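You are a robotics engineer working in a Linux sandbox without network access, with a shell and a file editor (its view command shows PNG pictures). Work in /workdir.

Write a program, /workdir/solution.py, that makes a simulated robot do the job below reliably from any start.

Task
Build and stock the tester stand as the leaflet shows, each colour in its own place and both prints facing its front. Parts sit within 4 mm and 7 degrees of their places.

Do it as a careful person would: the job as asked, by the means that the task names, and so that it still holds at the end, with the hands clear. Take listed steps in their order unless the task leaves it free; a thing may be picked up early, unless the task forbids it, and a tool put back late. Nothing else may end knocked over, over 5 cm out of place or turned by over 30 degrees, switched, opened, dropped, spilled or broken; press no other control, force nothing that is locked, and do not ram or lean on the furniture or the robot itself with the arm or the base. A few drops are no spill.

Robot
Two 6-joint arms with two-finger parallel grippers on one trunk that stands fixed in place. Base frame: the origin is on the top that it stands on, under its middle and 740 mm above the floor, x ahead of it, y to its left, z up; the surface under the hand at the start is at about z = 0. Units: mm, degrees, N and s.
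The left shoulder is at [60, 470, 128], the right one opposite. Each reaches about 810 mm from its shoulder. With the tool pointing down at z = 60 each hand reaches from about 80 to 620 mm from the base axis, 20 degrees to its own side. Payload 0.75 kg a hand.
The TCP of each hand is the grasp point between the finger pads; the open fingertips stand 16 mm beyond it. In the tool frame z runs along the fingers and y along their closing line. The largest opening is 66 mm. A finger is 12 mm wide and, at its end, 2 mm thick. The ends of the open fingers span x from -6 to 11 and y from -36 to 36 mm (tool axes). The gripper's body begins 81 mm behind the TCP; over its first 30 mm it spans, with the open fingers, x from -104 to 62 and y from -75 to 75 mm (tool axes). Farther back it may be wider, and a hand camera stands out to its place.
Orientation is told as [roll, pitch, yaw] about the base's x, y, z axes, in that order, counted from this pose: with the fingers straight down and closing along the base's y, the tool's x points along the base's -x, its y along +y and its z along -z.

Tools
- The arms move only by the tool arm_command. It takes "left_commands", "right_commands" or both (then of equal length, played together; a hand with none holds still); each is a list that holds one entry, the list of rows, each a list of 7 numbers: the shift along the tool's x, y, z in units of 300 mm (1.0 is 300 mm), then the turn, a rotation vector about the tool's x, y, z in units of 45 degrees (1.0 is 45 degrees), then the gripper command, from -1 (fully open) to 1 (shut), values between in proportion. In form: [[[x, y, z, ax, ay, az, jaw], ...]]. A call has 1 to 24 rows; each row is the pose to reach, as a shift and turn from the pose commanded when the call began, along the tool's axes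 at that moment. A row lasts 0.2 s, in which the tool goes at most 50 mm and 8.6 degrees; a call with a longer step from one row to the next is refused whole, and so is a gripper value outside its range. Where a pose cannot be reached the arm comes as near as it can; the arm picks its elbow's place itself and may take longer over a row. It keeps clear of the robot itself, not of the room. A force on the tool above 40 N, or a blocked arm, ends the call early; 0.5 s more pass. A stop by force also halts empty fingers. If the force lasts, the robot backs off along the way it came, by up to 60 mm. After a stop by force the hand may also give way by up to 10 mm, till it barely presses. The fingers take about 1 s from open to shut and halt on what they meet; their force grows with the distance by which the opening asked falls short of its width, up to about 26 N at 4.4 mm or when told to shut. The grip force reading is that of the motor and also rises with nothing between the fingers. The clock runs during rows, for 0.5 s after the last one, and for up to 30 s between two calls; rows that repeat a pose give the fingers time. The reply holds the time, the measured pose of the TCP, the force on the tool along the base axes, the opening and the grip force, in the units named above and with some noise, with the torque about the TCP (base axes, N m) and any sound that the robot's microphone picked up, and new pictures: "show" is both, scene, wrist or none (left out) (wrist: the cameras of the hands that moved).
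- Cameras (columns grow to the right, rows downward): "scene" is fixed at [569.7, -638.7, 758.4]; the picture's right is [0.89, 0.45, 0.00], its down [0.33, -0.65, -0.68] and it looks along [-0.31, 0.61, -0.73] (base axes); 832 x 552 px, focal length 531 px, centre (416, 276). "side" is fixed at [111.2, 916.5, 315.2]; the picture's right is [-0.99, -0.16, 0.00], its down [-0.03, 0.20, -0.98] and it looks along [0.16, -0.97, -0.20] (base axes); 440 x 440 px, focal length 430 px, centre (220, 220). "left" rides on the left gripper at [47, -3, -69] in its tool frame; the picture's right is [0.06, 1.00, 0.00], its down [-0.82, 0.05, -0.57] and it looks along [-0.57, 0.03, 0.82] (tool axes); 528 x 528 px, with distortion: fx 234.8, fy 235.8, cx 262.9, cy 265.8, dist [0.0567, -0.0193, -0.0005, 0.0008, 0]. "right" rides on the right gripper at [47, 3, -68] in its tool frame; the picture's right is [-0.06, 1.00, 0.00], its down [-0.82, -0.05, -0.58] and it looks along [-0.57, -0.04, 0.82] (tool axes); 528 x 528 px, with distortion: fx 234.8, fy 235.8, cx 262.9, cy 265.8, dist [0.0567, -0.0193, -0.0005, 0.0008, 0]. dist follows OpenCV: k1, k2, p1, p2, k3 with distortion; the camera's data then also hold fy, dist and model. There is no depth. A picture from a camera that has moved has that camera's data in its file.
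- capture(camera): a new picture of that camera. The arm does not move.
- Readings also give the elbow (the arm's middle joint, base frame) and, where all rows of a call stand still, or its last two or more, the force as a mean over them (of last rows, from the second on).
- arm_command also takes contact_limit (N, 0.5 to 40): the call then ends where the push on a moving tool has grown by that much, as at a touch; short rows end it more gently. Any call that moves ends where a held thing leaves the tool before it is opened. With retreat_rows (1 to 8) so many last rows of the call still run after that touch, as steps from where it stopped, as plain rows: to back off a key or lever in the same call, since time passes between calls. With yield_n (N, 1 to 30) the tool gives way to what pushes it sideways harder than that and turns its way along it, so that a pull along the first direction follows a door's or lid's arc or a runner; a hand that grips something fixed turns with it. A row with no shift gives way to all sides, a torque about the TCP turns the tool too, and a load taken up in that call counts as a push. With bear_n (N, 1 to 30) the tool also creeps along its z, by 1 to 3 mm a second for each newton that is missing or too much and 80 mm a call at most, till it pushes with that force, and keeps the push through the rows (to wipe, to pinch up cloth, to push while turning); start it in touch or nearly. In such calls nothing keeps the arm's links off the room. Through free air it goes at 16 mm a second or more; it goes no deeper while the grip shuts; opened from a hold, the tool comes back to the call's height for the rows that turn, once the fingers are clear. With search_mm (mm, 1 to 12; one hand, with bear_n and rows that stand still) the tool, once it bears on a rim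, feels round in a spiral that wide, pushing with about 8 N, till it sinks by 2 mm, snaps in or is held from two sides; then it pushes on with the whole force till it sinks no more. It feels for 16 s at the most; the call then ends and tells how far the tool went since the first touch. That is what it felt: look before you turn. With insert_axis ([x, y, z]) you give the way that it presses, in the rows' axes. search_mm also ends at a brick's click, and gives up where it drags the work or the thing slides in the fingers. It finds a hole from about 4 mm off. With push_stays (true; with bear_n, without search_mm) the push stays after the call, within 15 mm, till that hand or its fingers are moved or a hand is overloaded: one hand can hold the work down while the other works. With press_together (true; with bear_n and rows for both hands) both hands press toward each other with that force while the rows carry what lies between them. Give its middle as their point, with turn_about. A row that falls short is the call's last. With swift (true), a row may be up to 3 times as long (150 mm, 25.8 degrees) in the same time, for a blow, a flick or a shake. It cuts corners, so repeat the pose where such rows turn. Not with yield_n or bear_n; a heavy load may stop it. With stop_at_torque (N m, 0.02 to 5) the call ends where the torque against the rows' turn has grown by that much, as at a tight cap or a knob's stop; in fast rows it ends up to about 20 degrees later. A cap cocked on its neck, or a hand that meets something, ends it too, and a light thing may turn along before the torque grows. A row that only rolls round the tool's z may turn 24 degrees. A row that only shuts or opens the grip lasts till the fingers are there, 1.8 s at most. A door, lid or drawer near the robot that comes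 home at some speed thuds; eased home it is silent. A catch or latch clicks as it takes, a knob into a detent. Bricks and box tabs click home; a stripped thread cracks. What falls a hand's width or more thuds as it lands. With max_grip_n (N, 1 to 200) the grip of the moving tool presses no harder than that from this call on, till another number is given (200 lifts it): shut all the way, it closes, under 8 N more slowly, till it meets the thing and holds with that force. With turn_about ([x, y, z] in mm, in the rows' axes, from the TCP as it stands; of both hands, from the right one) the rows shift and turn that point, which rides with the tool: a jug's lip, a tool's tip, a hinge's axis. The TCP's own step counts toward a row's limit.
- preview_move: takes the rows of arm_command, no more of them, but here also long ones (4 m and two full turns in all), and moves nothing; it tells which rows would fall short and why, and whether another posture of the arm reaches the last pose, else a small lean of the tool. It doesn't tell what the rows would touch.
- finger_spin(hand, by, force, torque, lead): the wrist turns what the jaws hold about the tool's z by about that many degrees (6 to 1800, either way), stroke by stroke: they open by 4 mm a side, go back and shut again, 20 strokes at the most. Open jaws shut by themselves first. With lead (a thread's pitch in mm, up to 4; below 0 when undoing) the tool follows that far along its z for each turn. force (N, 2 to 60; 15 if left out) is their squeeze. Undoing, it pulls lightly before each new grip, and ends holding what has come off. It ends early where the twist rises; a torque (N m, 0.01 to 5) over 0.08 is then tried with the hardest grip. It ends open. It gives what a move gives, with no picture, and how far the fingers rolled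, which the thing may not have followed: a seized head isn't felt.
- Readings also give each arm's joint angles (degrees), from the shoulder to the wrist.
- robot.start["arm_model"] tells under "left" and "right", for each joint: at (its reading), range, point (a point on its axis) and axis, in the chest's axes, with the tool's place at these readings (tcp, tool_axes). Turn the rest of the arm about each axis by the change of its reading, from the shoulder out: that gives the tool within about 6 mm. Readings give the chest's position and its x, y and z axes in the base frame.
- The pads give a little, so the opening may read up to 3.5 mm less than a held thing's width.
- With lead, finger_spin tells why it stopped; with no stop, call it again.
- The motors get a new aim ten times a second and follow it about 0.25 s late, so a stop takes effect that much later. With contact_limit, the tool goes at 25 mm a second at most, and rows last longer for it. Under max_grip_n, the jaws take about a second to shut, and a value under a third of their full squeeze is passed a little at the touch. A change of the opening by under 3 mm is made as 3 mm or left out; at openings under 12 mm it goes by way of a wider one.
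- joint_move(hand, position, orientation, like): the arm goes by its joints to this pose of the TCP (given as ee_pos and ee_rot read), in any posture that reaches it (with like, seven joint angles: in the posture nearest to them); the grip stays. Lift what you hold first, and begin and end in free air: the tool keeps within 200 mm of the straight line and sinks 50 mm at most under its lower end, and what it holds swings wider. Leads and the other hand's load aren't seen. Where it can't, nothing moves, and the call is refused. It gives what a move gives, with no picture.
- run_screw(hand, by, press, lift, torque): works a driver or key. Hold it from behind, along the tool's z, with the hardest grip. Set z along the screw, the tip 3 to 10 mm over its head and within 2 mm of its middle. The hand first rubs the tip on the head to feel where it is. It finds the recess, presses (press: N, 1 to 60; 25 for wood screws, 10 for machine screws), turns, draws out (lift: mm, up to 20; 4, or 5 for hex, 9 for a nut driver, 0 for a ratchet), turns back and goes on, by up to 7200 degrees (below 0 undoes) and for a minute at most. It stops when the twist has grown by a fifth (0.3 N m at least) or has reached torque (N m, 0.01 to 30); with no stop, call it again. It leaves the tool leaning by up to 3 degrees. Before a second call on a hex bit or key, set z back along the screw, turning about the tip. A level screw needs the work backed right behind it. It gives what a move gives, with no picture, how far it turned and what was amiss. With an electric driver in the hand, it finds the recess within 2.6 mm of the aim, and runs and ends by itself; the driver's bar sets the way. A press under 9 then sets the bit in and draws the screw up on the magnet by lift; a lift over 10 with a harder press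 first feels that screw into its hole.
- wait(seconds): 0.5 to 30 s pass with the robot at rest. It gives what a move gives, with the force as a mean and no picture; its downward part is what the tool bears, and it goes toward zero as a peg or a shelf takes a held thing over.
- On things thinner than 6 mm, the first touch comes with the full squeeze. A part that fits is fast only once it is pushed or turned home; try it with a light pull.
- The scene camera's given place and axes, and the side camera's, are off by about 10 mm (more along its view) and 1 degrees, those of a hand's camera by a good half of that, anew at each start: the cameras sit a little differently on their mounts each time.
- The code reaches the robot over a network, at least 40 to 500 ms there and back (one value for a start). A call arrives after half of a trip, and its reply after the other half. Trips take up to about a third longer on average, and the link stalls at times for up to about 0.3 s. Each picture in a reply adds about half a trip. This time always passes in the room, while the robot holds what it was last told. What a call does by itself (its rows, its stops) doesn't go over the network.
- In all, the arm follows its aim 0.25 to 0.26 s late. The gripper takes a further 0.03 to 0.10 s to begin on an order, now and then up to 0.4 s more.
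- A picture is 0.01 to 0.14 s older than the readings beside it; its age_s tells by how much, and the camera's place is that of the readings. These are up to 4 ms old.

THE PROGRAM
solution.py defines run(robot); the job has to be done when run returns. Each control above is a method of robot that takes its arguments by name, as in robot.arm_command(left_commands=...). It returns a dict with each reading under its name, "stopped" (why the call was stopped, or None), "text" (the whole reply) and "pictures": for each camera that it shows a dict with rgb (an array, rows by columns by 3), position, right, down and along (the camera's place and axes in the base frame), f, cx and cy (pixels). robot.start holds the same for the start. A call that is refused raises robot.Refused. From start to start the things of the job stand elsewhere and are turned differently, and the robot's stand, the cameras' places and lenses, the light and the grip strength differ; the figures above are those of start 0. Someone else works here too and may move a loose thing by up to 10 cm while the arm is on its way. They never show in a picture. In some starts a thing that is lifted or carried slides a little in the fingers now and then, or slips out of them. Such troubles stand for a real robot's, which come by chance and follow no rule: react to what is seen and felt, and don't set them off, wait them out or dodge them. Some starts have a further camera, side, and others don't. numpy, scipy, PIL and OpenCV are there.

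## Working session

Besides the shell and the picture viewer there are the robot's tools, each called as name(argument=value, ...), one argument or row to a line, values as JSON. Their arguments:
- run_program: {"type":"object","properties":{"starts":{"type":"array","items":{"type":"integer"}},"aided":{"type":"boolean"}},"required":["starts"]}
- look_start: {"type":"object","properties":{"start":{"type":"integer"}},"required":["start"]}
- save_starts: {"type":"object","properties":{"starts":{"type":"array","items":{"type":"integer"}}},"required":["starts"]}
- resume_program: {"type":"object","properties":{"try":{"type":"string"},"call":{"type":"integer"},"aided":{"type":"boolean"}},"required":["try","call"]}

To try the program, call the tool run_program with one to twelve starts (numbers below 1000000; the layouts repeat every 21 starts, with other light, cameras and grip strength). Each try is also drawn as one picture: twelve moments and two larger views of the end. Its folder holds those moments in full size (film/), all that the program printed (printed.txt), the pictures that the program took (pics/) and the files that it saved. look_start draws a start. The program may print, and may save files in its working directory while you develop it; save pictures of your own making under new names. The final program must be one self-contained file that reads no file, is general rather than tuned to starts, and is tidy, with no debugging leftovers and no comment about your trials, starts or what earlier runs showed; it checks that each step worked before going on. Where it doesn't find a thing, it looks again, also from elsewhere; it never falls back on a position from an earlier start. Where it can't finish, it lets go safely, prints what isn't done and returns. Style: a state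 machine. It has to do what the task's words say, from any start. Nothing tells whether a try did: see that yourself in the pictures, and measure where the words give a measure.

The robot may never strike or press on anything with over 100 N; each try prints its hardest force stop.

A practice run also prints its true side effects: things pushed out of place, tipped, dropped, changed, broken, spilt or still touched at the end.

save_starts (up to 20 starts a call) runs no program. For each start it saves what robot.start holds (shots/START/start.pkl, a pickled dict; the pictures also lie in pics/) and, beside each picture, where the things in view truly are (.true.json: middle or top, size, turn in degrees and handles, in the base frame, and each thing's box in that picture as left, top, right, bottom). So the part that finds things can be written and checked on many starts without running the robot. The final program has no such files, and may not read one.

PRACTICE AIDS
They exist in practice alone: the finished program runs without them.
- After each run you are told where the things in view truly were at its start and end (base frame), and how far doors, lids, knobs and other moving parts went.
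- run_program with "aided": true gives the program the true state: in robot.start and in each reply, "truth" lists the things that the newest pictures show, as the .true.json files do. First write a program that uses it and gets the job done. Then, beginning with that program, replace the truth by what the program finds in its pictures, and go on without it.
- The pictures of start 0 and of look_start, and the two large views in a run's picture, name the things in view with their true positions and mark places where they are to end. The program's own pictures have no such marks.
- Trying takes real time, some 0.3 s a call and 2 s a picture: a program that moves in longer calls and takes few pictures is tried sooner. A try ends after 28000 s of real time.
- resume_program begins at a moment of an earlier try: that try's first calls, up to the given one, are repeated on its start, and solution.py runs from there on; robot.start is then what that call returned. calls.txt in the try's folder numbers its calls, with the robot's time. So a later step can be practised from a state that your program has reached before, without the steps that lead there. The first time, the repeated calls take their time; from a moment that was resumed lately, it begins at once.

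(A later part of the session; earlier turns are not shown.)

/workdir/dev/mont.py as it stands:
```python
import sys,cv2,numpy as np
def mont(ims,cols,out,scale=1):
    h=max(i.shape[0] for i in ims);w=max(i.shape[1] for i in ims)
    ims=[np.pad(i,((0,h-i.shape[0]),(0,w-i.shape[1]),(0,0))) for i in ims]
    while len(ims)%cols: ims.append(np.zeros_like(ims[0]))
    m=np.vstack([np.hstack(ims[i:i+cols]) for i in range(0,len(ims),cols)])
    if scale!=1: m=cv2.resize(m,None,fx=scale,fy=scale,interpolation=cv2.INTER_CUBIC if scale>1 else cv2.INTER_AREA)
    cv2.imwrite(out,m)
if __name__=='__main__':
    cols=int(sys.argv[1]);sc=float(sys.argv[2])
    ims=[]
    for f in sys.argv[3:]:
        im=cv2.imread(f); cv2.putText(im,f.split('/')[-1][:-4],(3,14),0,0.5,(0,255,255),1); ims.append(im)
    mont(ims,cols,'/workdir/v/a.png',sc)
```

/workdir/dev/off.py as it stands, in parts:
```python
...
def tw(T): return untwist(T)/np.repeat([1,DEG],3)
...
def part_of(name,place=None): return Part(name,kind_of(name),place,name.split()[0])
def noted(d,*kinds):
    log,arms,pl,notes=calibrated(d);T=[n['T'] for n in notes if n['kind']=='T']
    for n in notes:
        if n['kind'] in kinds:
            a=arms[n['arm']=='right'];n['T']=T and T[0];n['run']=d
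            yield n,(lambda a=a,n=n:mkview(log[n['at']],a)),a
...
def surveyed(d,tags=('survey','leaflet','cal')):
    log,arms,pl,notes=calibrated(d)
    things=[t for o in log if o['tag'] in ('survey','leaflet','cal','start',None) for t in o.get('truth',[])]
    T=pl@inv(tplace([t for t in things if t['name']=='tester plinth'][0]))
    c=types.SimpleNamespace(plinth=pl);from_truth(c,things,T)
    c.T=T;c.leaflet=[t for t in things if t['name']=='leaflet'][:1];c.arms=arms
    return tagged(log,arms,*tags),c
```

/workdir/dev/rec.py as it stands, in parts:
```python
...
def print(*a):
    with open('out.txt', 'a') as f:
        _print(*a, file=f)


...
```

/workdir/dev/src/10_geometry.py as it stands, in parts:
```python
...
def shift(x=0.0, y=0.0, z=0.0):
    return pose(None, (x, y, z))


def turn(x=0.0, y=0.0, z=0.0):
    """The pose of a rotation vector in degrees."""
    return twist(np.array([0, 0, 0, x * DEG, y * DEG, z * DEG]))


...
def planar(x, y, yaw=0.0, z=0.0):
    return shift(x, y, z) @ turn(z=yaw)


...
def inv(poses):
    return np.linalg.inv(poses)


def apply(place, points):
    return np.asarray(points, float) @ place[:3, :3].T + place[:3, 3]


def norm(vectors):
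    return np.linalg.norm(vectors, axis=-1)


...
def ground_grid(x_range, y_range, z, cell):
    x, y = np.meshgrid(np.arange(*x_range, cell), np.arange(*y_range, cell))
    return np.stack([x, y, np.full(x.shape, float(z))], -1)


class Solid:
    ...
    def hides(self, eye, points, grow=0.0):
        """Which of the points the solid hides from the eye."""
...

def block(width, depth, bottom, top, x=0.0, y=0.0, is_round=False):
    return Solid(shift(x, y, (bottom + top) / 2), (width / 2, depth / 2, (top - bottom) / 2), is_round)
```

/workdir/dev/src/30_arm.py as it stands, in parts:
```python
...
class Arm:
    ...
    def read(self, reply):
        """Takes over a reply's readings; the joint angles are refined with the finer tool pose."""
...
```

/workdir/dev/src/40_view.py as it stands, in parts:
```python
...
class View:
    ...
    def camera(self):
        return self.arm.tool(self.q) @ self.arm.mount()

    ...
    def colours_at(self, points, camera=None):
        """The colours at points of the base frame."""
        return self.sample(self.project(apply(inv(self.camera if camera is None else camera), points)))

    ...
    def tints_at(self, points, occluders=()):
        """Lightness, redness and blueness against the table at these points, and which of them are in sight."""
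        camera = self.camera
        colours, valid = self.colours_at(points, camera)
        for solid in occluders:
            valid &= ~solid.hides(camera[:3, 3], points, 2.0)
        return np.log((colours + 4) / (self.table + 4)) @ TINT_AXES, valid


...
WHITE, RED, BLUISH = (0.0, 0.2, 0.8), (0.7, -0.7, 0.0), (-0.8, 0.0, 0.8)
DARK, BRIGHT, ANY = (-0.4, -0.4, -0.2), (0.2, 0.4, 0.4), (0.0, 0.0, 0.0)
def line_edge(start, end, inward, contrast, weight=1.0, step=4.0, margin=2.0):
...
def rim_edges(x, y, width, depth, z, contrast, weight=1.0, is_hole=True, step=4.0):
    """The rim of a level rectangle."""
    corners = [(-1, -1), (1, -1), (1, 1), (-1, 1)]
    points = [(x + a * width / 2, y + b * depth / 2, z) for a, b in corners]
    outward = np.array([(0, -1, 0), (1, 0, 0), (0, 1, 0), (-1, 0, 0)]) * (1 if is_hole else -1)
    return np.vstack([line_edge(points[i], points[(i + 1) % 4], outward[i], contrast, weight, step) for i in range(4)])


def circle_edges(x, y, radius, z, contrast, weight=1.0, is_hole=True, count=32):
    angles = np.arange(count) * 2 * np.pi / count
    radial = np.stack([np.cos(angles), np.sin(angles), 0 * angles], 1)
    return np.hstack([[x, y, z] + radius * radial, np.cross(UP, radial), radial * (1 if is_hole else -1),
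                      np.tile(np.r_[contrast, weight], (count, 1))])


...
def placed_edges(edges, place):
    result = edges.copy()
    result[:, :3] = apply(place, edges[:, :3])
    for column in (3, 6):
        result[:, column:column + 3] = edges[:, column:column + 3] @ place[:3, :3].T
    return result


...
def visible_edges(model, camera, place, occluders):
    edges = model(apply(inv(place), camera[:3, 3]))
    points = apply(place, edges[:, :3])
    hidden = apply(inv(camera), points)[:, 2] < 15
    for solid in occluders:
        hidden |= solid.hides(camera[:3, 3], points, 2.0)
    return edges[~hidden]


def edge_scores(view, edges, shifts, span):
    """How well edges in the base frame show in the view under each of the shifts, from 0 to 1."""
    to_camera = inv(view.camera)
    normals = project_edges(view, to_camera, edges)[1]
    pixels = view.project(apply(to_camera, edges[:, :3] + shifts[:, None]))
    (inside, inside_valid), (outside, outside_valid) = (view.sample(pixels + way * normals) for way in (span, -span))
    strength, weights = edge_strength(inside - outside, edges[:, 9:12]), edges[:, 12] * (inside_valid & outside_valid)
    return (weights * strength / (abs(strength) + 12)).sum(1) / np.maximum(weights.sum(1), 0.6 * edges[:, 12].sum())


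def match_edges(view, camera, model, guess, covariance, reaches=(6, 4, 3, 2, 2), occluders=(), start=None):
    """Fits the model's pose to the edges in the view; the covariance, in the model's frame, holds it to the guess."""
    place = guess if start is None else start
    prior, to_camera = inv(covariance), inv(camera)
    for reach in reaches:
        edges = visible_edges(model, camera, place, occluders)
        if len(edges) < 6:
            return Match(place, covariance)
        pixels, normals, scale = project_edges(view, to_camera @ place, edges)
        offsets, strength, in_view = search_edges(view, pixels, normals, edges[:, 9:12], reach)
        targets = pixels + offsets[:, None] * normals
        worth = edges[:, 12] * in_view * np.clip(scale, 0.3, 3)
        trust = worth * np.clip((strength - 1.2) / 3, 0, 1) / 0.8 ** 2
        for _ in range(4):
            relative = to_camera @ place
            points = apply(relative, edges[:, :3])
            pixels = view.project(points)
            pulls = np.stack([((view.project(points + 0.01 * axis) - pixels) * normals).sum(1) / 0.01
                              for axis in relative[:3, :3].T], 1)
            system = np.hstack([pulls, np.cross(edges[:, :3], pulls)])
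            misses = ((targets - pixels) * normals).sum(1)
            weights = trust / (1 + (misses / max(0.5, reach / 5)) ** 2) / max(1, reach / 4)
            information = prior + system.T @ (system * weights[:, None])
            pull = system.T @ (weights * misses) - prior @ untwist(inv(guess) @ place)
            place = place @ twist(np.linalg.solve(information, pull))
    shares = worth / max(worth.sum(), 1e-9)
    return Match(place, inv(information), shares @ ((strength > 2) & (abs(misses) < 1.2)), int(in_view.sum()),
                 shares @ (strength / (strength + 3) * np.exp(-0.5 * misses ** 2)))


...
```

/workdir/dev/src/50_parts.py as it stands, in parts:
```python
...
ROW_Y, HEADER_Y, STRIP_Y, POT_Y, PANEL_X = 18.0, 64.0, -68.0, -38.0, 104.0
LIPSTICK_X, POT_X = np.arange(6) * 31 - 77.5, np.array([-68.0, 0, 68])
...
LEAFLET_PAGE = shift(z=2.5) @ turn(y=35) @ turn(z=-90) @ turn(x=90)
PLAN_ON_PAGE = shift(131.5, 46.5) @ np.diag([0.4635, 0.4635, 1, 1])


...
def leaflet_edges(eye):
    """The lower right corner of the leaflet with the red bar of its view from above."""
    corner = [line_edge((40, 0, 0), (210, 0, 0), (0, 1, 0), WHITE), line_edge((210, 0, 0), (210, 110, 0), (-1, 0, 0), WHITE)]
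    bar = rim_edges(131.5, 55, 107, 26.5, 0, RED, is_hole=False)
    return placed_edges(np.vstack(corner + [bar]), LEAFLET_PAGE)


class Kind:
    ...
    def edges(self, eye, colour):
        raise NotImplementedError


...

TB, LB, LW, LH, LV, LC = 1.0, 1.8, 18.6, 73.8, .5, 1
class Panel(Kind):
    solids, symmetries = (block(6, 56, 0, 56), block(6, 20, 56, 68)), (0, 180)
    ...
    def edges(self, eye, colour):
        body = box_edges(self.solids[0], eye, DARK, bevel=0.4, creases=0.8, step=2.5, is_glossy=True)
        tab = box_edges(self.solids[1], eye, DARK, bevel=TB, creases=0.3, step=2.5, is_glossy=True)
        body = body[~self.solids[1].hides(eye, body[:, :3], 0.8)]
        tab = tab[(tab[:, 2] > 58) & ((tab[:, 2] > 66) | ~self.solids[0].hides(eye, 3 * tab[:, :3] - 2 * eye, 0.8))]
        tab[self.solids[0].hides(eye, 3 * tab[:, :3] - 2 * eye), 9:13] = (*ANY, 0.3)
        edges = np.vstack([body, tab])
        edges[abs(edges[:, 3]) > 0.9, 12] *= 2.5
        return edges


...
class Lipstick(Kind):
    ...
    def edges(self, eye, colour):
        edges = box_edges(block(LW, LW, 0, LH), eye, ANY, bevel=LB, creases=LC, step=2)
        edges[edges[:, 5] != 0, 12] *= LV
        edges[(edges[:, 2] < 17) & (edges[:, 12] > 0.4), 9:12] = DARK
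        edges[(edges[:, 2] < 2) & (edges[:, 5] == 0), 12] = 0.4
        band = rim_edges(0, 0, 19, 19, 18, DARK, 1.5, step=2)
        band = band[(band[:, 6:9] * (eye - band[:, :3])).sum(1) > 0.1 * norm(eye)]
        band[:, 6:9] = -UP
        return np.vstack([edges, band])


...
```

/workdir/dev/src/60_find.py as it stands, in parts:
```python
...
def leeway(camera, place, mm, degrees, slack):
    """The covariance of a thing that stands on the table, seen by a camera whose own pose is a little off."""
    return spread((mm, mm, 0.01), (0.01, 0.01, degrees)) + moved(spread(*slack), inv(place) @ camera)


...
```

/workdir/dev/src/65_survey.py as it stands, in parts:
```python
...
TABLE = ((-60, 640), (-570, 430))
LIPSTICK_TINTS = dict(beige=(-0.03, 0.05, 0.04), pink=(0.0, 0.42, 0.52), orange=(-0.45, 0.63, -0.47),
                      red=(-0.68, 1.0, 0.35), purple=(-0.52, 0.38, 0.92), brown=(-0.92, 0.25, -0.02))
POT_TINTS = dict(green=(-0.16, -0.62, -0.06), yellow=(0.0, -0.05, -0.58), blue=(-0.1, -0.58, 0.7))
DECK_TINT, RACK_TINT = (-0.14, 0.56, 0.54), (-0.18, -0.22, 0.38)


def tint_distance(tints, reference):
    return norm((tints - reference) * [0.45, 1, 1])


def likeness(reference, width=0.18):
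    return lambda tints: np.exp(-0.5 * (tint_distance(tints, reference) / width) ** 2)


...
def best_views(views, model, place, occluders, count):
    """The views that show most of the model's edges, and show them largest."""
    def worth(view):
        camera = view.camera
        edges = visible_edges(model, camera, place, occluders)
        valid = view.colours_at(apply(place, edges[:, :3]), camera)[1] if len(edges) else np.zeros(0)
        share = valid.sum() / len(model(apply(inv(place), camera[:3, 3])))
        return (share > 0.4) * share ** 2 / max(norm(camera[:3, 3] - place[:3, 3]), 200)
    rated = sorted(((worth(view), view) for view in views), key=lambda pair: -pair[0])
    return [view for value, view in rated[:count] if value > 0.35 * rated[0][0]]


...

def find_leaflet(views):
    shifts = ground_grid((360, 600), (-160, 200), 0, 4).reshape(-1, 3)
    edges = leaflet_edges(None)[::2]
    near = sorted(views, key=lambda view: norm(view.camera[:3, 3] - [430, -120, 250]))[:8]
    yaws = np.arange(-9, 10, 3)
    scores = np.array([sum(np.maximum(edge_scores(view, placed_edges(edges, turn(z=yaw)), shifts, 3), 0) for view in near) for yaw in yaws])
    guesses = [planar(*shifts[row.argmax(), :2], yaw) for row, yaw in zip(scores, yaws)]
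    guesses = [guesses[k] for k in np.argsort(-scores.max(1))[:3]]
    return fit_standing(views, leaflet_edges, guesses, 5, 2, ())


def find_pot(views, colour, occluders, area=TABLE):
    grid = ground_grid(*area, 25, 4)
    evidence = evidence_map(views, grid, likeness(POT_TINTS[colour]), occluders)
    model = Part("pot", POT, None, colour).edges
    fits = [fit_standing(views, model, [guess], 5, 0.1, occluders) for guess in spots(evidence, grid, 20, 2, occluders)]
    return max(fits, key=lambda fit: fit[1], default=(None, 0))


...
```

View /workdir/v/a.png

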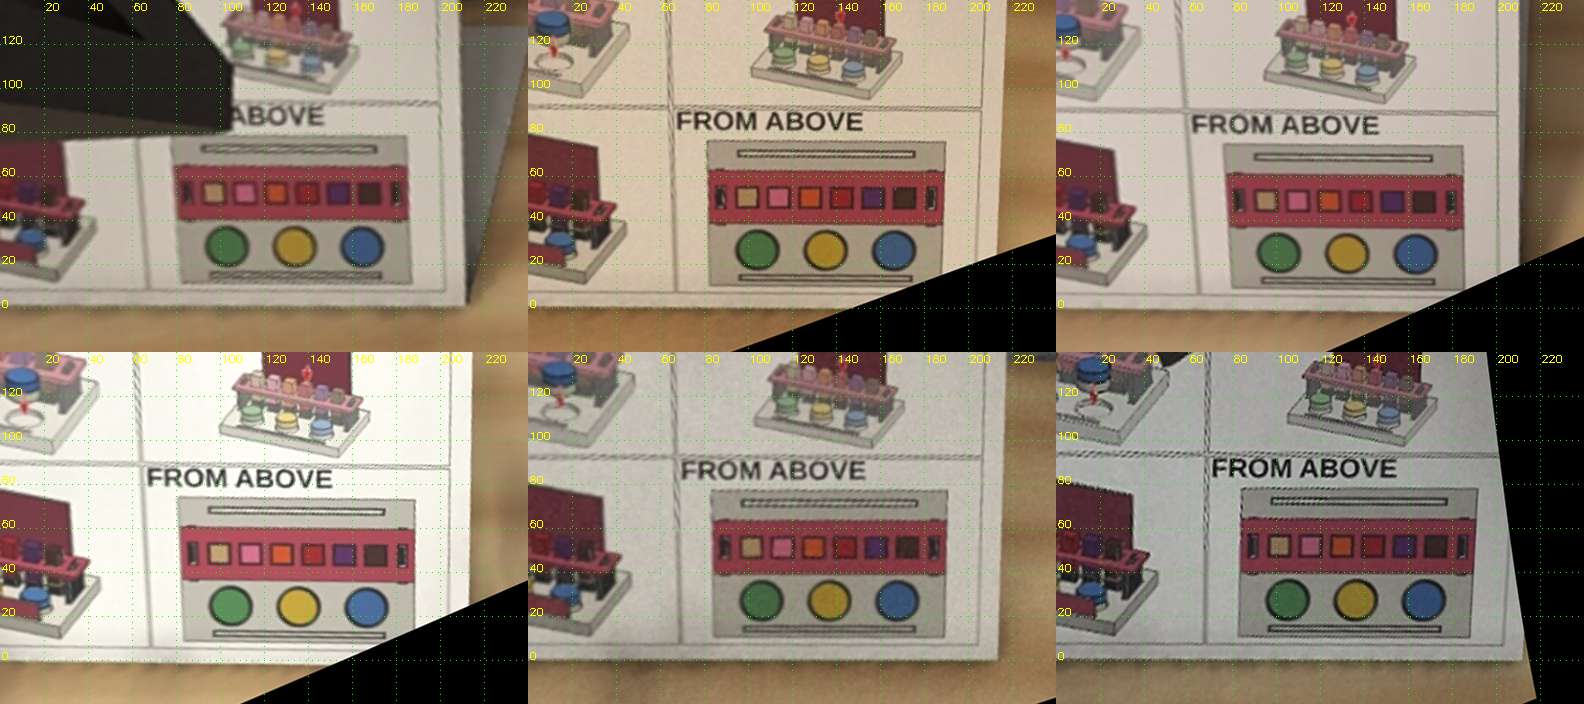

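```bash
cd /workdir && grep -E "^==|hover (True|False)|sink|done|target|deck \[" runs/017_start17/out.txt | cut -c1-190 | head -90
```

```text
== side panel left 0.1 tilt 0 [ 0.  0. 40.] call 43
 target [ 0.41  0.92  0.03 -0.01 -0.07  0.1 ] 0.91 170
 target [ 0.16 -0.02  0.07 -0.01  0.    0.02] 0.95 156
 hover True 1 [ 0.41  0.15  0.51  0.07 -0.21  0.1 ]
 sink 10.3(0|-0.8,-0.8) 0.4(0|-0.3,0.1) [-0.34  0.1   0.43  0.08  0.34 -0.12]
 done (array([0.26, 1.39, 0.  ]), 0.0, 0) ([292.0, 41.0, 11.0], -92.0)
== side panel left 0.9 tilt 20 [ 0.  0. 40.] call 67
 target [ 0.43  1.58 -0.09  0.22  0.1  -0.03] 0.99 128
 target [-0.05  0.03  0.09 -0.08 -0.   -0.03] 1.0 104
 hover True 0 [-0.02 -0.5   1.31 -0.15 -0.13 -0.09]
 sink 14.9(0|1.5,1.4) 9.4(1|0.8,-0.6) 3.7(2|1.4,0.9) -0.6(3|0.7,0.7) [ 0.74  0.73 -0.64  0.13 -0.27  0.05]
 done (array([-0.52, -1.38,  0.  ]), 180.0, 0) ([292.0, 42.0, 11.0], -92.0)
== lipstick deck right 0.2 tilt 0 [ 0.  0. -5.] call 97
 target [-0.17 -0.42 -0.65 -0.19  0.05 -0.09] 0.99 84
 target [ 0.97 -0.37  0.8  -0.02  0.07  0.1 ] 1.0 115
 hover True 2 [-0.09  0.3  -0.55 -0.1   0.2   0.08]
 sink 8.2(0|0.2,0.1) 1.4(0|2.0,-0.9) 0.2(0|2.4,-0.5) [ 2.42 -0.55  0.25 -0.1  -0.61 -0.06]
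 done (array([-0.63, -0.01,  0.  ]), 180.0, 0) ([292.0, 42.0, 11.0], -92.0)
== beige lipstick right 4.4 tilt 30 [ 0.  0. 59.] call 123
 target [-0.31  0.72 -0.48  0.09  0.13  0.02] 1.0 83
 deck [ 0.46 -0.31 -0.14  0.02  0.04 -0.16] 0.99 62
 target [ 0.09 -0.06  0.19  0.03 -0.03 -0.05] 1.0 81
 deck [ 0.46 -0.3  -0.08 -0.02  0.03 -0.19] 0.98 63
 hover True 0 [ 0.37  0.03  0.51 -0.1  -0.19 -0.11]
 sink 46.4(0|-0.8,0.2) 39.5(0|0.6,-1.3) 26.0(0|-0.9,-0.5) 18.8(0|1.0,-0.4) 13.1(0|0.8,-0.6) 5.4(1|-0.4,0.4) 0.8(0|0.9,0.6) [ 0.86  0.56  0.84 -0.13 -0.65  0.02]
 done (array([-0.15, -0.7 ,  0.  ]), 180.0, 1) ([292.0, 42.0, 11.0], -92.0)
== pink lipstick right 2.2 tilt 20 [ 0.  0. 59.] call 151
 target [-0.36  0.81 -0.23  0.02 -0.09  0.02] 0.92 175
 deck [ 0.48 -0.14 -0.19 -0.02 -0.01  0.01] 0.92 80
 target [ 0.08 -0.28  0.03 -0.04  0.01  0.02] 0.94 173
 deck [ 0.49 -0.15 -0.19 -0.    0.02 -0.03] 0.96 68
 hover False 8 [-0.14  0.17  1.24  0.    0.06 -0.04]
 sink 50.3(0|0.4,0.1) 45.6(1|0.3,0.8) 43.7(2|-1.3,0.1) 36.3(3|-0.7,0.2) 31.0(0|-1.5,0.1) 26.5(1|0.0,-0.4) 21.4(2|-0.8,0.3) 13.5(3|-1.2,0.7) 9.0(0|-1.8,1.1) 2.8(1|-1.0,0.6) 1.9(0|-2.5,1.4) -1
 done (array([-0.17,  0.38,  0.  ]), 0.0, 0) ([292.0, 42.0, 11.0], -92.0)
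== orange lipstick right 1.1 tilt 10 [ 0.  0. 59.] call 195
 target [-0.79 -0.45 -0.21  0.11  0.06  0.06] 0.85 229
 deck [-0.29 -0.32 -0.3  -0.05 -0.01  0.11] 0.97 86
 target [ 0.33 -0.01  0.38 -0.05 -0.03 -0.06] 0.85 214
 deck [-0.28 -0.37 -0.29  0.04  0.03  0.1 ] 0.95 80
 hover True 2 [-0.16 -0.61  1.13 -0.26  0.03  0.04]
 sink 50.0(0|-0.5,-0.2) 43.4(1|-0.2,0.3) 39.9(0|-0.9,-1.2) 31.1(1|-0.0,1.0) 21.1(0|-0.6,1.0) 11.3(0|-0.7,0.5) 3.6(0|-1.1,0.0) 3.5(0|-1.4,-0.5) 3.7(1|-1.0,0.2) 3.5(2|-0.2,-0.2) 4.3(3|-1.3,-0.
 done (array([-1.15,  0.43,  0.  ]), 270.0, 0) ([292.0, 42.0, 11.0], -92.0)
== red lipstick right 0.6 tilt 0 [ 0.  0. 59.] call 229
 target [ 0.72 -0.5   0.05 -0.07  0.03 -0.01] 0.88 240
 deck [ 0.48 -0.33 -0.2  -0.01  0.15  0.06] 0.99 64
 target [-0.06  0.2   0.07  0.04  0.01  0.  ] 0.88 224
 deck [-0.13 -0.36 -0.35 -0.01  0.01  0.09] 1.0 57
 hover True 2 [ 0.12 -0.57  0.68 -0.25  0.09  0.03]
 sink 48.8(0|-0.4,0.4) 41.9(1|-0.2,0.3) 35.2(0|0.4,-0.2) 25.2(0|-0.6,0.2) 20.2(0|0.5,-0.3) 12.4(1|1.1,0.5) 8.6(0|1.5,-0.4) 1.8(1|-0.2,-0.4) 1.6(0|-0.1,-0.5) -0.5(1|-0.5,-1.1) [-0.52 -1.13 -0
 done (array([-0.14,  0.55,  0.  ]), 180.0, 0) ([292.0, 42.0, 11.0], -92.0)
== purple lipstick right 0.2 tilt 0 [ 0.  0. 59.] call 263
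 target [-0.09  0.18 -0.   -0.04  0.06  0.02] 0.9 193
 deck [-0.16 -0.57 -0.25  0.03 -0.06 -0.21] 0.97 108
 target [ 0.32  0.18  0.17 -0.03  0.   -0.01] 0.92 195
 deck [-0.26 -0.57 -0.32 -0.   -0.   -0.22] 0.97 113
 hover True 1 [-0.05  0.59 -0.22  0.04 -0.07  0.18]
 sink 47.0(0|0.5,1.0) 36.0(0|-0.3,-0.5) 26.1(0|-0.5,-1.0) 18.2(0|0.5,-1.0) 7.9(0|-0.0,-0.5) -0.2(0|-0.1,-0.4) [-0.12 -0.4  -0.15 -0.17 -0.11 -0.15]
 done (array([-1.05, -1.4 ,  0.  ]), 269.0, 0) ([292.0, 42.0, 11.0], -92.0)
== brown lipstick right 0.2 tilt 0 [ 0.  0. 59.] call 294
 target [0.45 0.26 0.08 0.01 0.07 0.  ] 0.89 141
 deck [ 0.01 -0.94 -0.12 -0.01 -0.09 -0.28] 1.0 96
 target [-0.25 -0.22  0.05  0.01 -0.06  0.03] 0.86 141
 deck [ 0.05 -0.93 -0.31  0.04  0.01 -0.33] 0.99 100
 hover True 4 [-0.33 -0.41  0.97 -0.15  0.01  0.03]
 sink 45.0(0|0.4,-0.7) 35.6(0|-0.4,-0.6) 26.7(0|-0.8,-0.5) 17.0(0|-1.3,0.2) 10.3(0|-1.4,0.0) 2.2(0|-1.0,0.2) 0.2(0|-1.4,0.6) [-1.36  0.61  0.24  0.08  0.18 -0.06]
 done (array([-1.07, -0.32,  0.  ]), 0.0, 0) ([292.0, 42.0, 11.0], -92.0)
== green balm pot right 2.5 tilt 20 [ 0.  0. 15.] call 326
 target [-0.6   0.82 -0.46  0.02  0.06  0.27] 0.97 134
 target [ 0.1  -0.25  0.01 -0.    0.   -0.06] 0.98 110
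 hover False 8 [ 0.43  1.31  1.63  0.33 -0.21  0.11]
 sink 5.5(0|-1.1,-1.4) 0.8(1|0.9,0.8) [ 0.92  0.75  0.76 -0.01 -0.22  0.01]
 done (array([-0.74,  0.58,  1.  ]), 120.0, 0) ([292.0, 43.0, 11.0], -92.0)
== yellow balm pot right 0.2 tilt 0 [ 0.  0. 15.] call 357
 target [-0.74 -0.21 -0.11 -0.02  0.03 -0.19] 1.0 35
 target [ 0.19  0.37 -0.14  0.01 -0.03  0.17] 1.0 9
 hover True 2 [-0.32 -0.05 -1.17  0.11 -0.09 -0.03]
 sink 0.5(0|0.2,-0.7) [ 0.15 -0.71  0.48  0.09  0.4   0.03]
 done (array([-0.67, -0.05,  1.  ]), 180.0, 0) ([292.0, 43.0, 11.0], -92.0)
== blue balm pot right 0.2 tilt 0 [ 0.  0. 15.] call 381
 target [-0.62 -0.7  -0.06 -0.04  0.04 -0.15] 1.0 14
 target [ 0.21  0.72  0.09  0.04 -0.03  0.12] 1.0 4
 hover True 7 [-0.4  -0.33  1.18  0.   -0.04  0.07]
 sink 0.0(0|-0.5,0.4) [-0.55  0.36  0.01  0.38  0.34 -0.05]
 done (array([ 0.39, -0.64,  1.  ]), 179.0, 0) ([292.0, 43.0, 11.0], -92.0)
== header card left 0.1 tilt 0 [  0.   0. 115.] call 411
 target [ 1.22 -0.03 -0.16  0.08 -0.09 -0.15] 0.82 76
 target [-0.06  0.29 -0.05  0.03  0.01  0.09] 0.86 72
 hover False 8 [ 0.19 -0.55  0.55 -0.12 -0.2   0.25]
 sink 7.6(0|-0.8,-2.0) -0.2(0|0.1,0.7) [ 0.14  0.67 -0.2   0.29 -0.09 -0.1 ]
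 done (array([0.76, 0.07, 0.  ]), 0.0, 0) ([292.0, 43.0, 11.0], -92.0)
```

```bash
cd /workdir && python3 - <<'E'
import re
def sub(f,a,b):
    s=open(f).read(); assert a in s,(f,a); open(f,'w').write(s.replace(a,b,1))
f='dev/src/50_parts.py'
sub(f,'''PLAN_ON_PAGE = shift(131.5, 46.5) @ np.diag([0.4635, 0.4635, 1, 1])
''','''PLAN_ON_LEAFLET = LEAFLET_PAGE @ shift(134.5, 42.8) @ np.diag([0.457, 0.433, 1, 1])
''')
sub(f,'''    """The lower right corner of the leaflet with the red bar of its view from above."""
    corner = [line_edge((40, 0, 0), (210, 0, 0), (0, 1, 0), WHITE), line_edge((210, 0, 0), (210, 110, 0), (-1, 0, 0), WHITE)]
    bar = rim_edges(131.5, 55, 107, 26.5, 0, RED, is_hole=False)
    return placed_edges(np.vstack(corner + [bar]), LEAFLET_PAGE)
''','''    """The leaflet's foot, and the plinth, deck and pots in its view from above."""
    foot = placed_edges(line_edge((-210, 0, 0), (210, 0, 0), (0, 1, 0), WHITE), LEAFLET_PAGE)
    plan = [rim_edges(0, 0, 232, 154, 0, DARK, is_hole=False), rim_edges(0, ROW_Y, 232, 56, 0, RED, is_hole=False),
            *(circle_edges(x, POT_Y, 22, 0, DARK, is_hole=False) for x in POT_X)]
    plan = placed_edges(np.vstack(plan), PLAN_ON_LEAFLET)
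    plan[:, 3:6] /= norm(plan[:, 3:6])[:, None]
    return np.vstack([foot, plan])
''')
sub(f,'''TB, LB, LW, LH, LV, LC = 1.0, 1.8, 18.6, 73.8, .5, 1
''','')
sub(f,'bevel=TB','bevel=1.0')
sub(f,'block(LW, LW, 0, LH), eye, ANY, bevel=LB, creases=LC','block(18.6, 18.6, 0, 73.8), eye, ANY, bevel=1.8, creases=1.0')
sub(f,'*= LV','*= 0.5')
f='dev/src/40_view.py'
sub(f,'''        camera = self.camera
        colours, valid = self.colours_at(points, camera)
        for solid in occluders:
            valid &= ~solid.hides(camera[:3, 3], points, 2.0)
''','''        camera = self.camera
        colours, valid = self.colours_at(points, camera)
        valid[valid] = in_sight(camera[:3, 3], points[valid], occluders)
''')
sub(f,'''    hidden = apply(inv(camera), points)[:, 2] < 15
    for solid in occluders:
        hidden |= solid.hides(camera[:3, 3], points, 2.0)
    return edges[~hidden]
''','''    return edges[(apply(inv(camera), points)[:, 2] > 15) & in_sight(camera[:3, 3], points, occluders)]
''')
s=open(f).read()
a=s.index('def edge_scores');b=s.index('def match_edges')
open(f,'w').write(s[:a]+s[b:])
f='dev/src/10_geometry.py'
sub(f,'''def block(width''','''def in_sight(eye, points, occluders):
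    """Which of the points none of the solids hides from the eye."""
    result = np.ones(len(points), bool)
    sights = (points - eye) / norm(points - eye)[:, None]
    for solid in occluders:
        way = solid.place[:3, 3] - eye
        slack = way @ way - (norm(solid.half) + 4) ** 2
        behind = result & (sights @ way > np.sqrt(slack)) if slack > 0 else result.copy()
        if behind.any():
            result[behind] = ~solid.hides(eye, points[behind], 2.0)
    return result


def block(width''')
f='dev/src/65_survey.py'
s=open(f).read()
a=s.index('def find_leaflet');b=s.index('def find_pot')
s=s[:a]+'''def on_plan(xs, ys):
    """Where places of the plinth are drawn on the leaflet."""
    return apply(PLAN_ON_LEAFLET, [(x, y, 0) for x in xs for y in ys])


def find_leaflet(view):
    """Looks for the red bar amid grey paper that the leaflet's view from above shows."""
    shifts = ground_grid((380, 620), (-260, 260), 0, 3).reshape(-1, 1, 3)
    along = np.linspace(-100, 100, 9)
    bar, bar_valid = view.tints_at(shifts + on_plan(along, (ROW_Y - 19, ROW_Y + 19)))
    paper, paper_valid = view.tints_at(shifts + np.vstack([on_plan(along, (62, 75)), on_plan((-132, 132), (-50, 0, 20, 40)),
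                                                           on_plan((-104, -34, 34, 104), (-25, -50))]))
    scores = ((likeness(PRINT_TINT, 0.3)(bar) * bar_valid).mean(1) * (likeness(PAPER_TINT, 0.25)(paper) * paper_valid).mean(1))
    pivot = shift(*on_plan([0], [0])[0])
    guesses = [shift(*shifts[scores.argmax(), 0]) @ pivot @ turn(z=yaw) @ inv(pivot) for yaw in (0, -3, 3, -6, 6)]
    matches = [match_edges(view, view.camera, leaflet_edges, guess, leeway(view.camera, guess, 8, 3, (1, 0.25)), (6, 4, 3, 2, 2))
               for guess in guesses]
    return max(matches, key=lambda match: match.clarity)


def read_colours(view, leaflet, xs, y, references):
    """The names of the colours drawn at these places of the plinth, or None if they are not plain to see."""
    seen = [view.tints_at(apply(leaflet, on_plan((x - 3, x, x + 3), (y - 3, y, y + 3)))) for x in xs]
    if not all(valid.all() for _, valid in seen):
        return None
    tints = np.array([np.median(tints, 0) for tints, _ in seen])
    distances = tint_distance(tints[:, None], np.array(list(references.values())))
    rows, columns = linear_sum_assignment(distances)
    print(tints.round(2).tolist(), distances[rows, columns].round(2), (np.sort(distances,1)[:,1]).round(2))
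    return [list(references)[column] for column in columns] if distances[rows, columns].max() < 0.45 else None


'''+s[b:]
s=s.replace('''DECK_TINT, RACK_TINT = (-0.14, 0.56, 0.54), (-0.18, -0.22, 0.38)
''','''DECK_TINT, RACK_TINT = (-0.14, 0.56, 0.54), (-0.18, -0.22, 0.38)
PRINT_TINT, PAPER_TINT = (-0.45, 0.7, 0.5), (0.15, -0.18, 0.28)
''')
s=s.replace('''    rated = sorted(((worth(view), view) for view in views), key=lambda pair: -pair[0])
    return [view for value, view in rated[:count] if value > 0.35 * rated[0][0]]
''','''    corners = apply(place, model(np.array([0, 0, 300.0]))[::7, :3])
    views = sorted(views, key=lambda view: -view.colours_at(corners)[1].mean() / norm(view.camera[:3, 3] - place[:3, 3]))
    rated = sorted(((worth(view), view) for view in views[:2 * count + 2]), key=lambda pair: -pair[0])
    return [view for value, view in rated[:count] if value > 0.35 * rated[0][0]]
''')
open(f,'w').write(s)
E
cat > dev/t_x.py <<'E'
exec(open('/workdir/dev/off.py').read())
for d in sorted(glob.glob('runs/011_*')):
    if d.endswith('start4'): continue
    V,c=surveyed(d,('leaflet',));t=c.leaflet[0];t0=time.time()
    P=c.T@planar(t['centre'][0],t['centre'][1],t['yaw']+90)@shift(-96)
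    m=find_leaflet(V[0]);print(d,tw(inv(P)@m.place),round(m.clarity,2),round(m.support,2),m.count,round(time.time()-t0,1))
    print(np.median(V[0].tints_at(apply(m.place,on_plan(np.linspace(-100,100,9), (ROW_Y - 19, ROW_Y + 19))))[0],0),np.median(V[0].tints_at(apply(m.place,on_plan(np.linspace(-100,100,9), (62,75))))[0],0))
    print(read_colours(V[0],m.place,LIPSTICK_X,ROW_Y,LIPSTICK_TINTS),read_colours(V[0],m.place,POT_X,POT_Y,POT_TINTS))
E
python3 dev/t_x.py
```

```text
runs/011_start0 [ 0.81  0.81  2.01 -0.04 -0.31 -0.05] 0.77 0.98 510 1.0
[-0.35  0.57  0.49] [ 0.16 -0.18  0.27]
[[-0.01, 0.02, 0.09], [-0.03, 0.4, 0.54], [-0.39, 0.56, -0.06], [-0.66, 0.86, 0.42], [-0.6, 0.28, 0.86], [-0.87, 0.13, 0.25]] [0.06 0.03 0.41 0.16 0.12 0.3 ] [0.48 0.44 0.41 0.54 0.46 0.44]
[[-0.41, -0.62, -0.09], [-0.2, -0.01, -0.61], [-0.35, -0.56, 0.69]] [0.12 0.1  0.11] [0.77 0.82 0.76]
['beige', 'pink', 'orange', 'red', 'purple', 'brown'] ['green', 'yellow', 'blue']
runs/011_start1 [ 0.28 -0.48  2.12  0.14 -0.44 -0.25] 0.8 0.97 502 0.6
[-0.33  0.64  0.42] [ 0.15 -0.14  0.2 ]
[[0.01, 0.05, -0.03], [-0.0, 0.46, 0.48], [-0.42, 0.66, -0.29], [-0.66, 1.0, 0.34], [-0.57, 0.33, 0.84], [-0.83, 0.15, 0.16]] [0.07 0.06 0.19 0.01 0.1  0.21] [0.46 0.5  0.54 0.67 0.42 0.39]
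[[-0.37, -0.58, -0.17], [-0.2, 0.01, -0.72], [-0.3, -0.52, 0.62]] [0.15 0.18 0.13] [0.69 0.92 0.69]
['beige', 'pink', 'orange', 'red', 'purple', 'brown'] ['green', 'yellow', 'blue']
runs/011_start11 [ 0.07  1.81  0.68 -0.09 -0.89 -0.42] 0.77 0.96 497 0.5
[-0.34  0.63  0.47] [ 0.14 -0.15  0.24]
[[0.01, 0.05, 0.03], [-0.01, 0.46, 0.52], [-0.4, 0.63, -0.17], [-0.67, 0.96, 0.4], [-0.6, 0.32, 0.88], [-0.89, 0.15, 0.19]] [0.02 0.04 0.3  0.07 0.08 0.24] [0.47 0.47 0.47 0.63 0.46 0.43]
[[-0.37, -0.58, -0.12], [-0.19, 0.01, -0.63], [-0.36, -0.53, 0.67]] [0.12 0.12 0.13] [0.72 0.85 0.74]
['beige', 'pink', 'orange', 'red', 'purple', 'brown'] ['green', 'yellow', 'blue']
runs/011_start14 [ 0.13 -1.06 -0.58 -0.1  -0.73 -0.56] 0.82 0.98 485 0.6
[-0.3   0.61  0.49] [ 0.17 -0.15  0.27]
[[0.03, 0.03, 0.05], [0.02, 0.44, 0.55], [-0.36, 0.62, -0.15], [-0.62, 0.93, 0.41], [-0.54, 0.31, 0.89], [-0.82, 0.13, 0.23]] [0.04 0.03 0.33 0.09 0.08 0.28] [0.49 0.45 0.46 0.59 0.46 0.41]
[[-0.34, -0.59, -0.1], [-0.14, -0.01, -0.6], [-0.31, -0.53, 0.68]] [0.1  0.08 0.11] [0.74 0.81 0.75]
['beige', 'pink', 'orange', 'red', 'purple', 'brown'] ['green', 'yellow', 'blue']
runs/011_start15 [-0.15 -2.23  2.04  0.1   0.24 -0.01] 0.81 1.0 537 0.8
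[-0.34  0.6   0.48] [ 0.17 -0.18  0.25]
[[0.02, 0.02, 0.05], [-0.0, 0.44, 0.53], [-0.39, 0.62, -0.15], [-0.68, 0.94, 0.4], [-0.55, 0.28, 0.87], [-0.86, 0.14, 0.23]] [0.04 0.02 0.32 0.08 0.12 0.27] [0.49 0.46 0.46 0.61 0.46 0.43]
[[-0.38, -0.62, -0.09], [-0.19, -0.01, -0.62], [-0.32, -0.56, 0.69]] [0.1  0.11 0.1 ] [0.77 0.83 0.75]
['beige', 'pink', 'orange', 'red', 'purple', 'brown'] ['green', 'yellow', 'blue']
runs/011_start5 [-1.34 -0.5   4.8   0.33  0.03  0.01] 0.74 0.9 537 0.5
[-0.42  0.62  0.49] [ 0.06 -0.17  0.25]
[[-0.07, 0.04, 0.04], [-0.09, 0.45, 0.53], [-0.48, 0.65, -0.18], [-0.76, 0.97, 0.41], [-0.67, 0.31, 0.9], [-0.97, 0.14, 0.22]] [0.02 0.05 0.29 0.08 0.1  0.27] [0.44 0.44 0.47 0.66 0.5  0.47]
[[-0.43, -0.62, -0.12], [-0.22, -0.0, -0.6], [-0.41, -0.56, 0.67]] [0.13 0.11 0.14] [0.76 0.82 0.74]
['beige', 'pink', 'orange', 'red', 'purple', 'brown'] ['green', 'yellow', 'blue']
runs/011_start8 [-0.28 -0.94  3.02  0.17  0.18 -0.16] 0.77 0.96 537 0.5
[-0.22  0.61  0.48] [ 0.29 -0.17  0.26]
[[0.12, 0.02, 0.05], [0.11, 0.42, 0.54], [-0.29, 0.62, -0.17], [-0.54, 0.93, 0.38], [-0.46, 0.31, 0.9], [-0.74, 0.12, 0.21]] [0.07 0.05 0.31 0.1  0.08 0.28] [0.53 0.48 0.49 0.58 0.44 0.37]
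[[-0.28, -0.62, -0.12], [-0.06, -0.01, -0.63], [-0.2, -0.55, 0.68]] [0.08 0.07 0.06] [0.74 0.83 0.74]
['beige', 'pink', 'orange', 'red', 'purple', 'brown'] ['green', 'yellow', 'blue']
```

```bash
cd /workdir && python3 - <<'E'
def sub(f,a,b):
    s=open(f).read(); assert a in s,(f,a); open(f,'w').write(s.replace(a,b,1))
f='dev/src/65_survey.py'
sub(f,'''    print(tints.round(2).tolist(), distances[rows, columns].round(2), (np.sort(distances,1)[:,1]).round(2))
''','')
sub(f,'orange=(-0.45, 0.63, -0.47)','orange=(-0.43, 0.63, -0.33)')
sub(f,'brown=(-0.92, 0.25, -0.02)','brown=(-0.9, 0.2, 0.1)')
sub(f,'PRINT_TINT, PAPER_TINT = (-0.45, 0.7, 0.5), (0.15, -0.18, 0.28)','PRINT_TINT, PAPER_TINT = (-0.35, 0.62, 0.48), (0.15, -0.17, 0.26)')
E
cat > dev/t_x.py <<'E'
exec(open('/workdir/dev/off.py').read())
import collections
R=collections.defaultdict(list)
for d in sorted(glob.glob('runs/017_*')):
    for n,mk,a in noted(d,'pre'):
        v=mk();p=part_of(n['name']);g=n['guess'];back=n['back']
        def fit(g): return match_edges(v,v.camera,p.edges,g,leeway(v.camera,g,*((3,3) if back>40 else (1,1)),(.5,.2)),(10,7,5,3,2,2) if back>40 else (5,3,2,2))
        m=fit(g);f=max(fit(g@shift(*s)).clarity for s in ((25,15,0),(-20,-25,0),(10,-30,0)))
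        R[type(p.kind).__name__+(n['name'][0] if isinstance(p.kind,Card) else ''),back].append((m.clarity,f,m.count,*abs(tw(inv(g)@m.place))[[0,1,2,5]]))
for k in sorted(R):
    r=np.array(R[k]);print(k,len(r),'true min/med %.2f %.2f false max/med %.2f %.2f'%(r[:,0].min(),np.median(r[:,0]),r[:,1].max(),np.median(r[:,1])),'count',r[:,2].min(),'max dev',r[:,3:].max(0))
E
python3 dev/t_x.py
```

```text
('Cardf', 0) 3 true min/med 0.56 0.86 false max/med 0.16 0.11 count 90.0 max dev [0.45 0.73 0.47 0.06]
('Cardf', 26) 3 true min/med 0.89 0.93 false max/med 0.18 0.12 count 59.0 max dev [0.51 0.15 0.37 0.1 ]
('Cardf', 55.0) 3 true min/med 0.45 0.92 false max/med 0.19 0.14 count 90.0 max dev [0.33 0.77 0.24 0.29]
('Cardh', 0) 3 true min/med 0.53 0.69 false max/med 0.40 0.40 count 71.0 max dev [1.49 1.24 0.55 0.1 ]
('Cardh', 26) 3 true min/med 0.84 0.88 false max/med 0.41 0.34 count 75.0 max dev [0.35 0.33 0.26 0.12]
('Cardh', 55.0) 3 true min/med 0.84 0.92 false max/med 0.27 0.24 count 77.0 max dev [0.68 1.03 0.1  0.23]
('Deck', 0) 4 true min/med 0.59 0.63 false max/med 0.11 0.05 count 157.0 max dev [0.31 0.11 1.27 0.05]
('Deck', 26) 4 true min/med 0.66 0.68 false max/med 0.10 0.07 count 176.0 max dev [0.24 0.2  1.15 0.06]
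('Deck', 55.0) 4 true min/med 0.68 0.69 false max/med 0.26 0.17 count 188.0 max dev [2.21 1.39 0.99 0.65]
('Lipstick', 0) 18 true min/med 0.59 0.68 false max/med 0.42 0.18 count 109.0 max dev [1.2  1.15 1.47 0.91]
('Lipstick', 26) 18 true min/med 0.58 0.71 false max/med 0.30 0.18 count 114.0 max dev [0.74 1.14 1.1  0.75]
('Lipstick', 55.0) 18 true min/med 0.63 0.69 false max/med 0.34 0.25 count 114.0 max dev [3.07 2.23 0.74 1.8 ]
('Panel', 0) 8 true min/med 0.49 0.67 false max/med 0.26 0.17 count 84.0 max dev [0.86 2.92 1.57 1.68]
('Panel', 36) 8 true min/med 0.55 0.67 false max/med 0.28 0.17 count 84.0 max dev [0.31 3.24 0.89 1.71]
('Panel', 55.0) 8 true min/med 0.52 0.64 false max/med 0.35 0.23 count 87.0 max dev [0.61 3.2  0.69 2.64]
('Pot', 0) 9 true min/med 0.53 0.68 false max/med 0.07 0.06 count 52.0 max dev [0.34 0.44 1.83 0.01]
('Pot', 26) 9 true min/med 0.61 0.70 false max/med 0.08 0.05 count 60.0 max dev [0.4  0.59 1.4  0.01]
('Pot', 55.0) 9 true min/med 0.56 0.67 false max/med 0.12 0.06 count 60.0 max dev [1.6  1.2  0.96 3.66]
```

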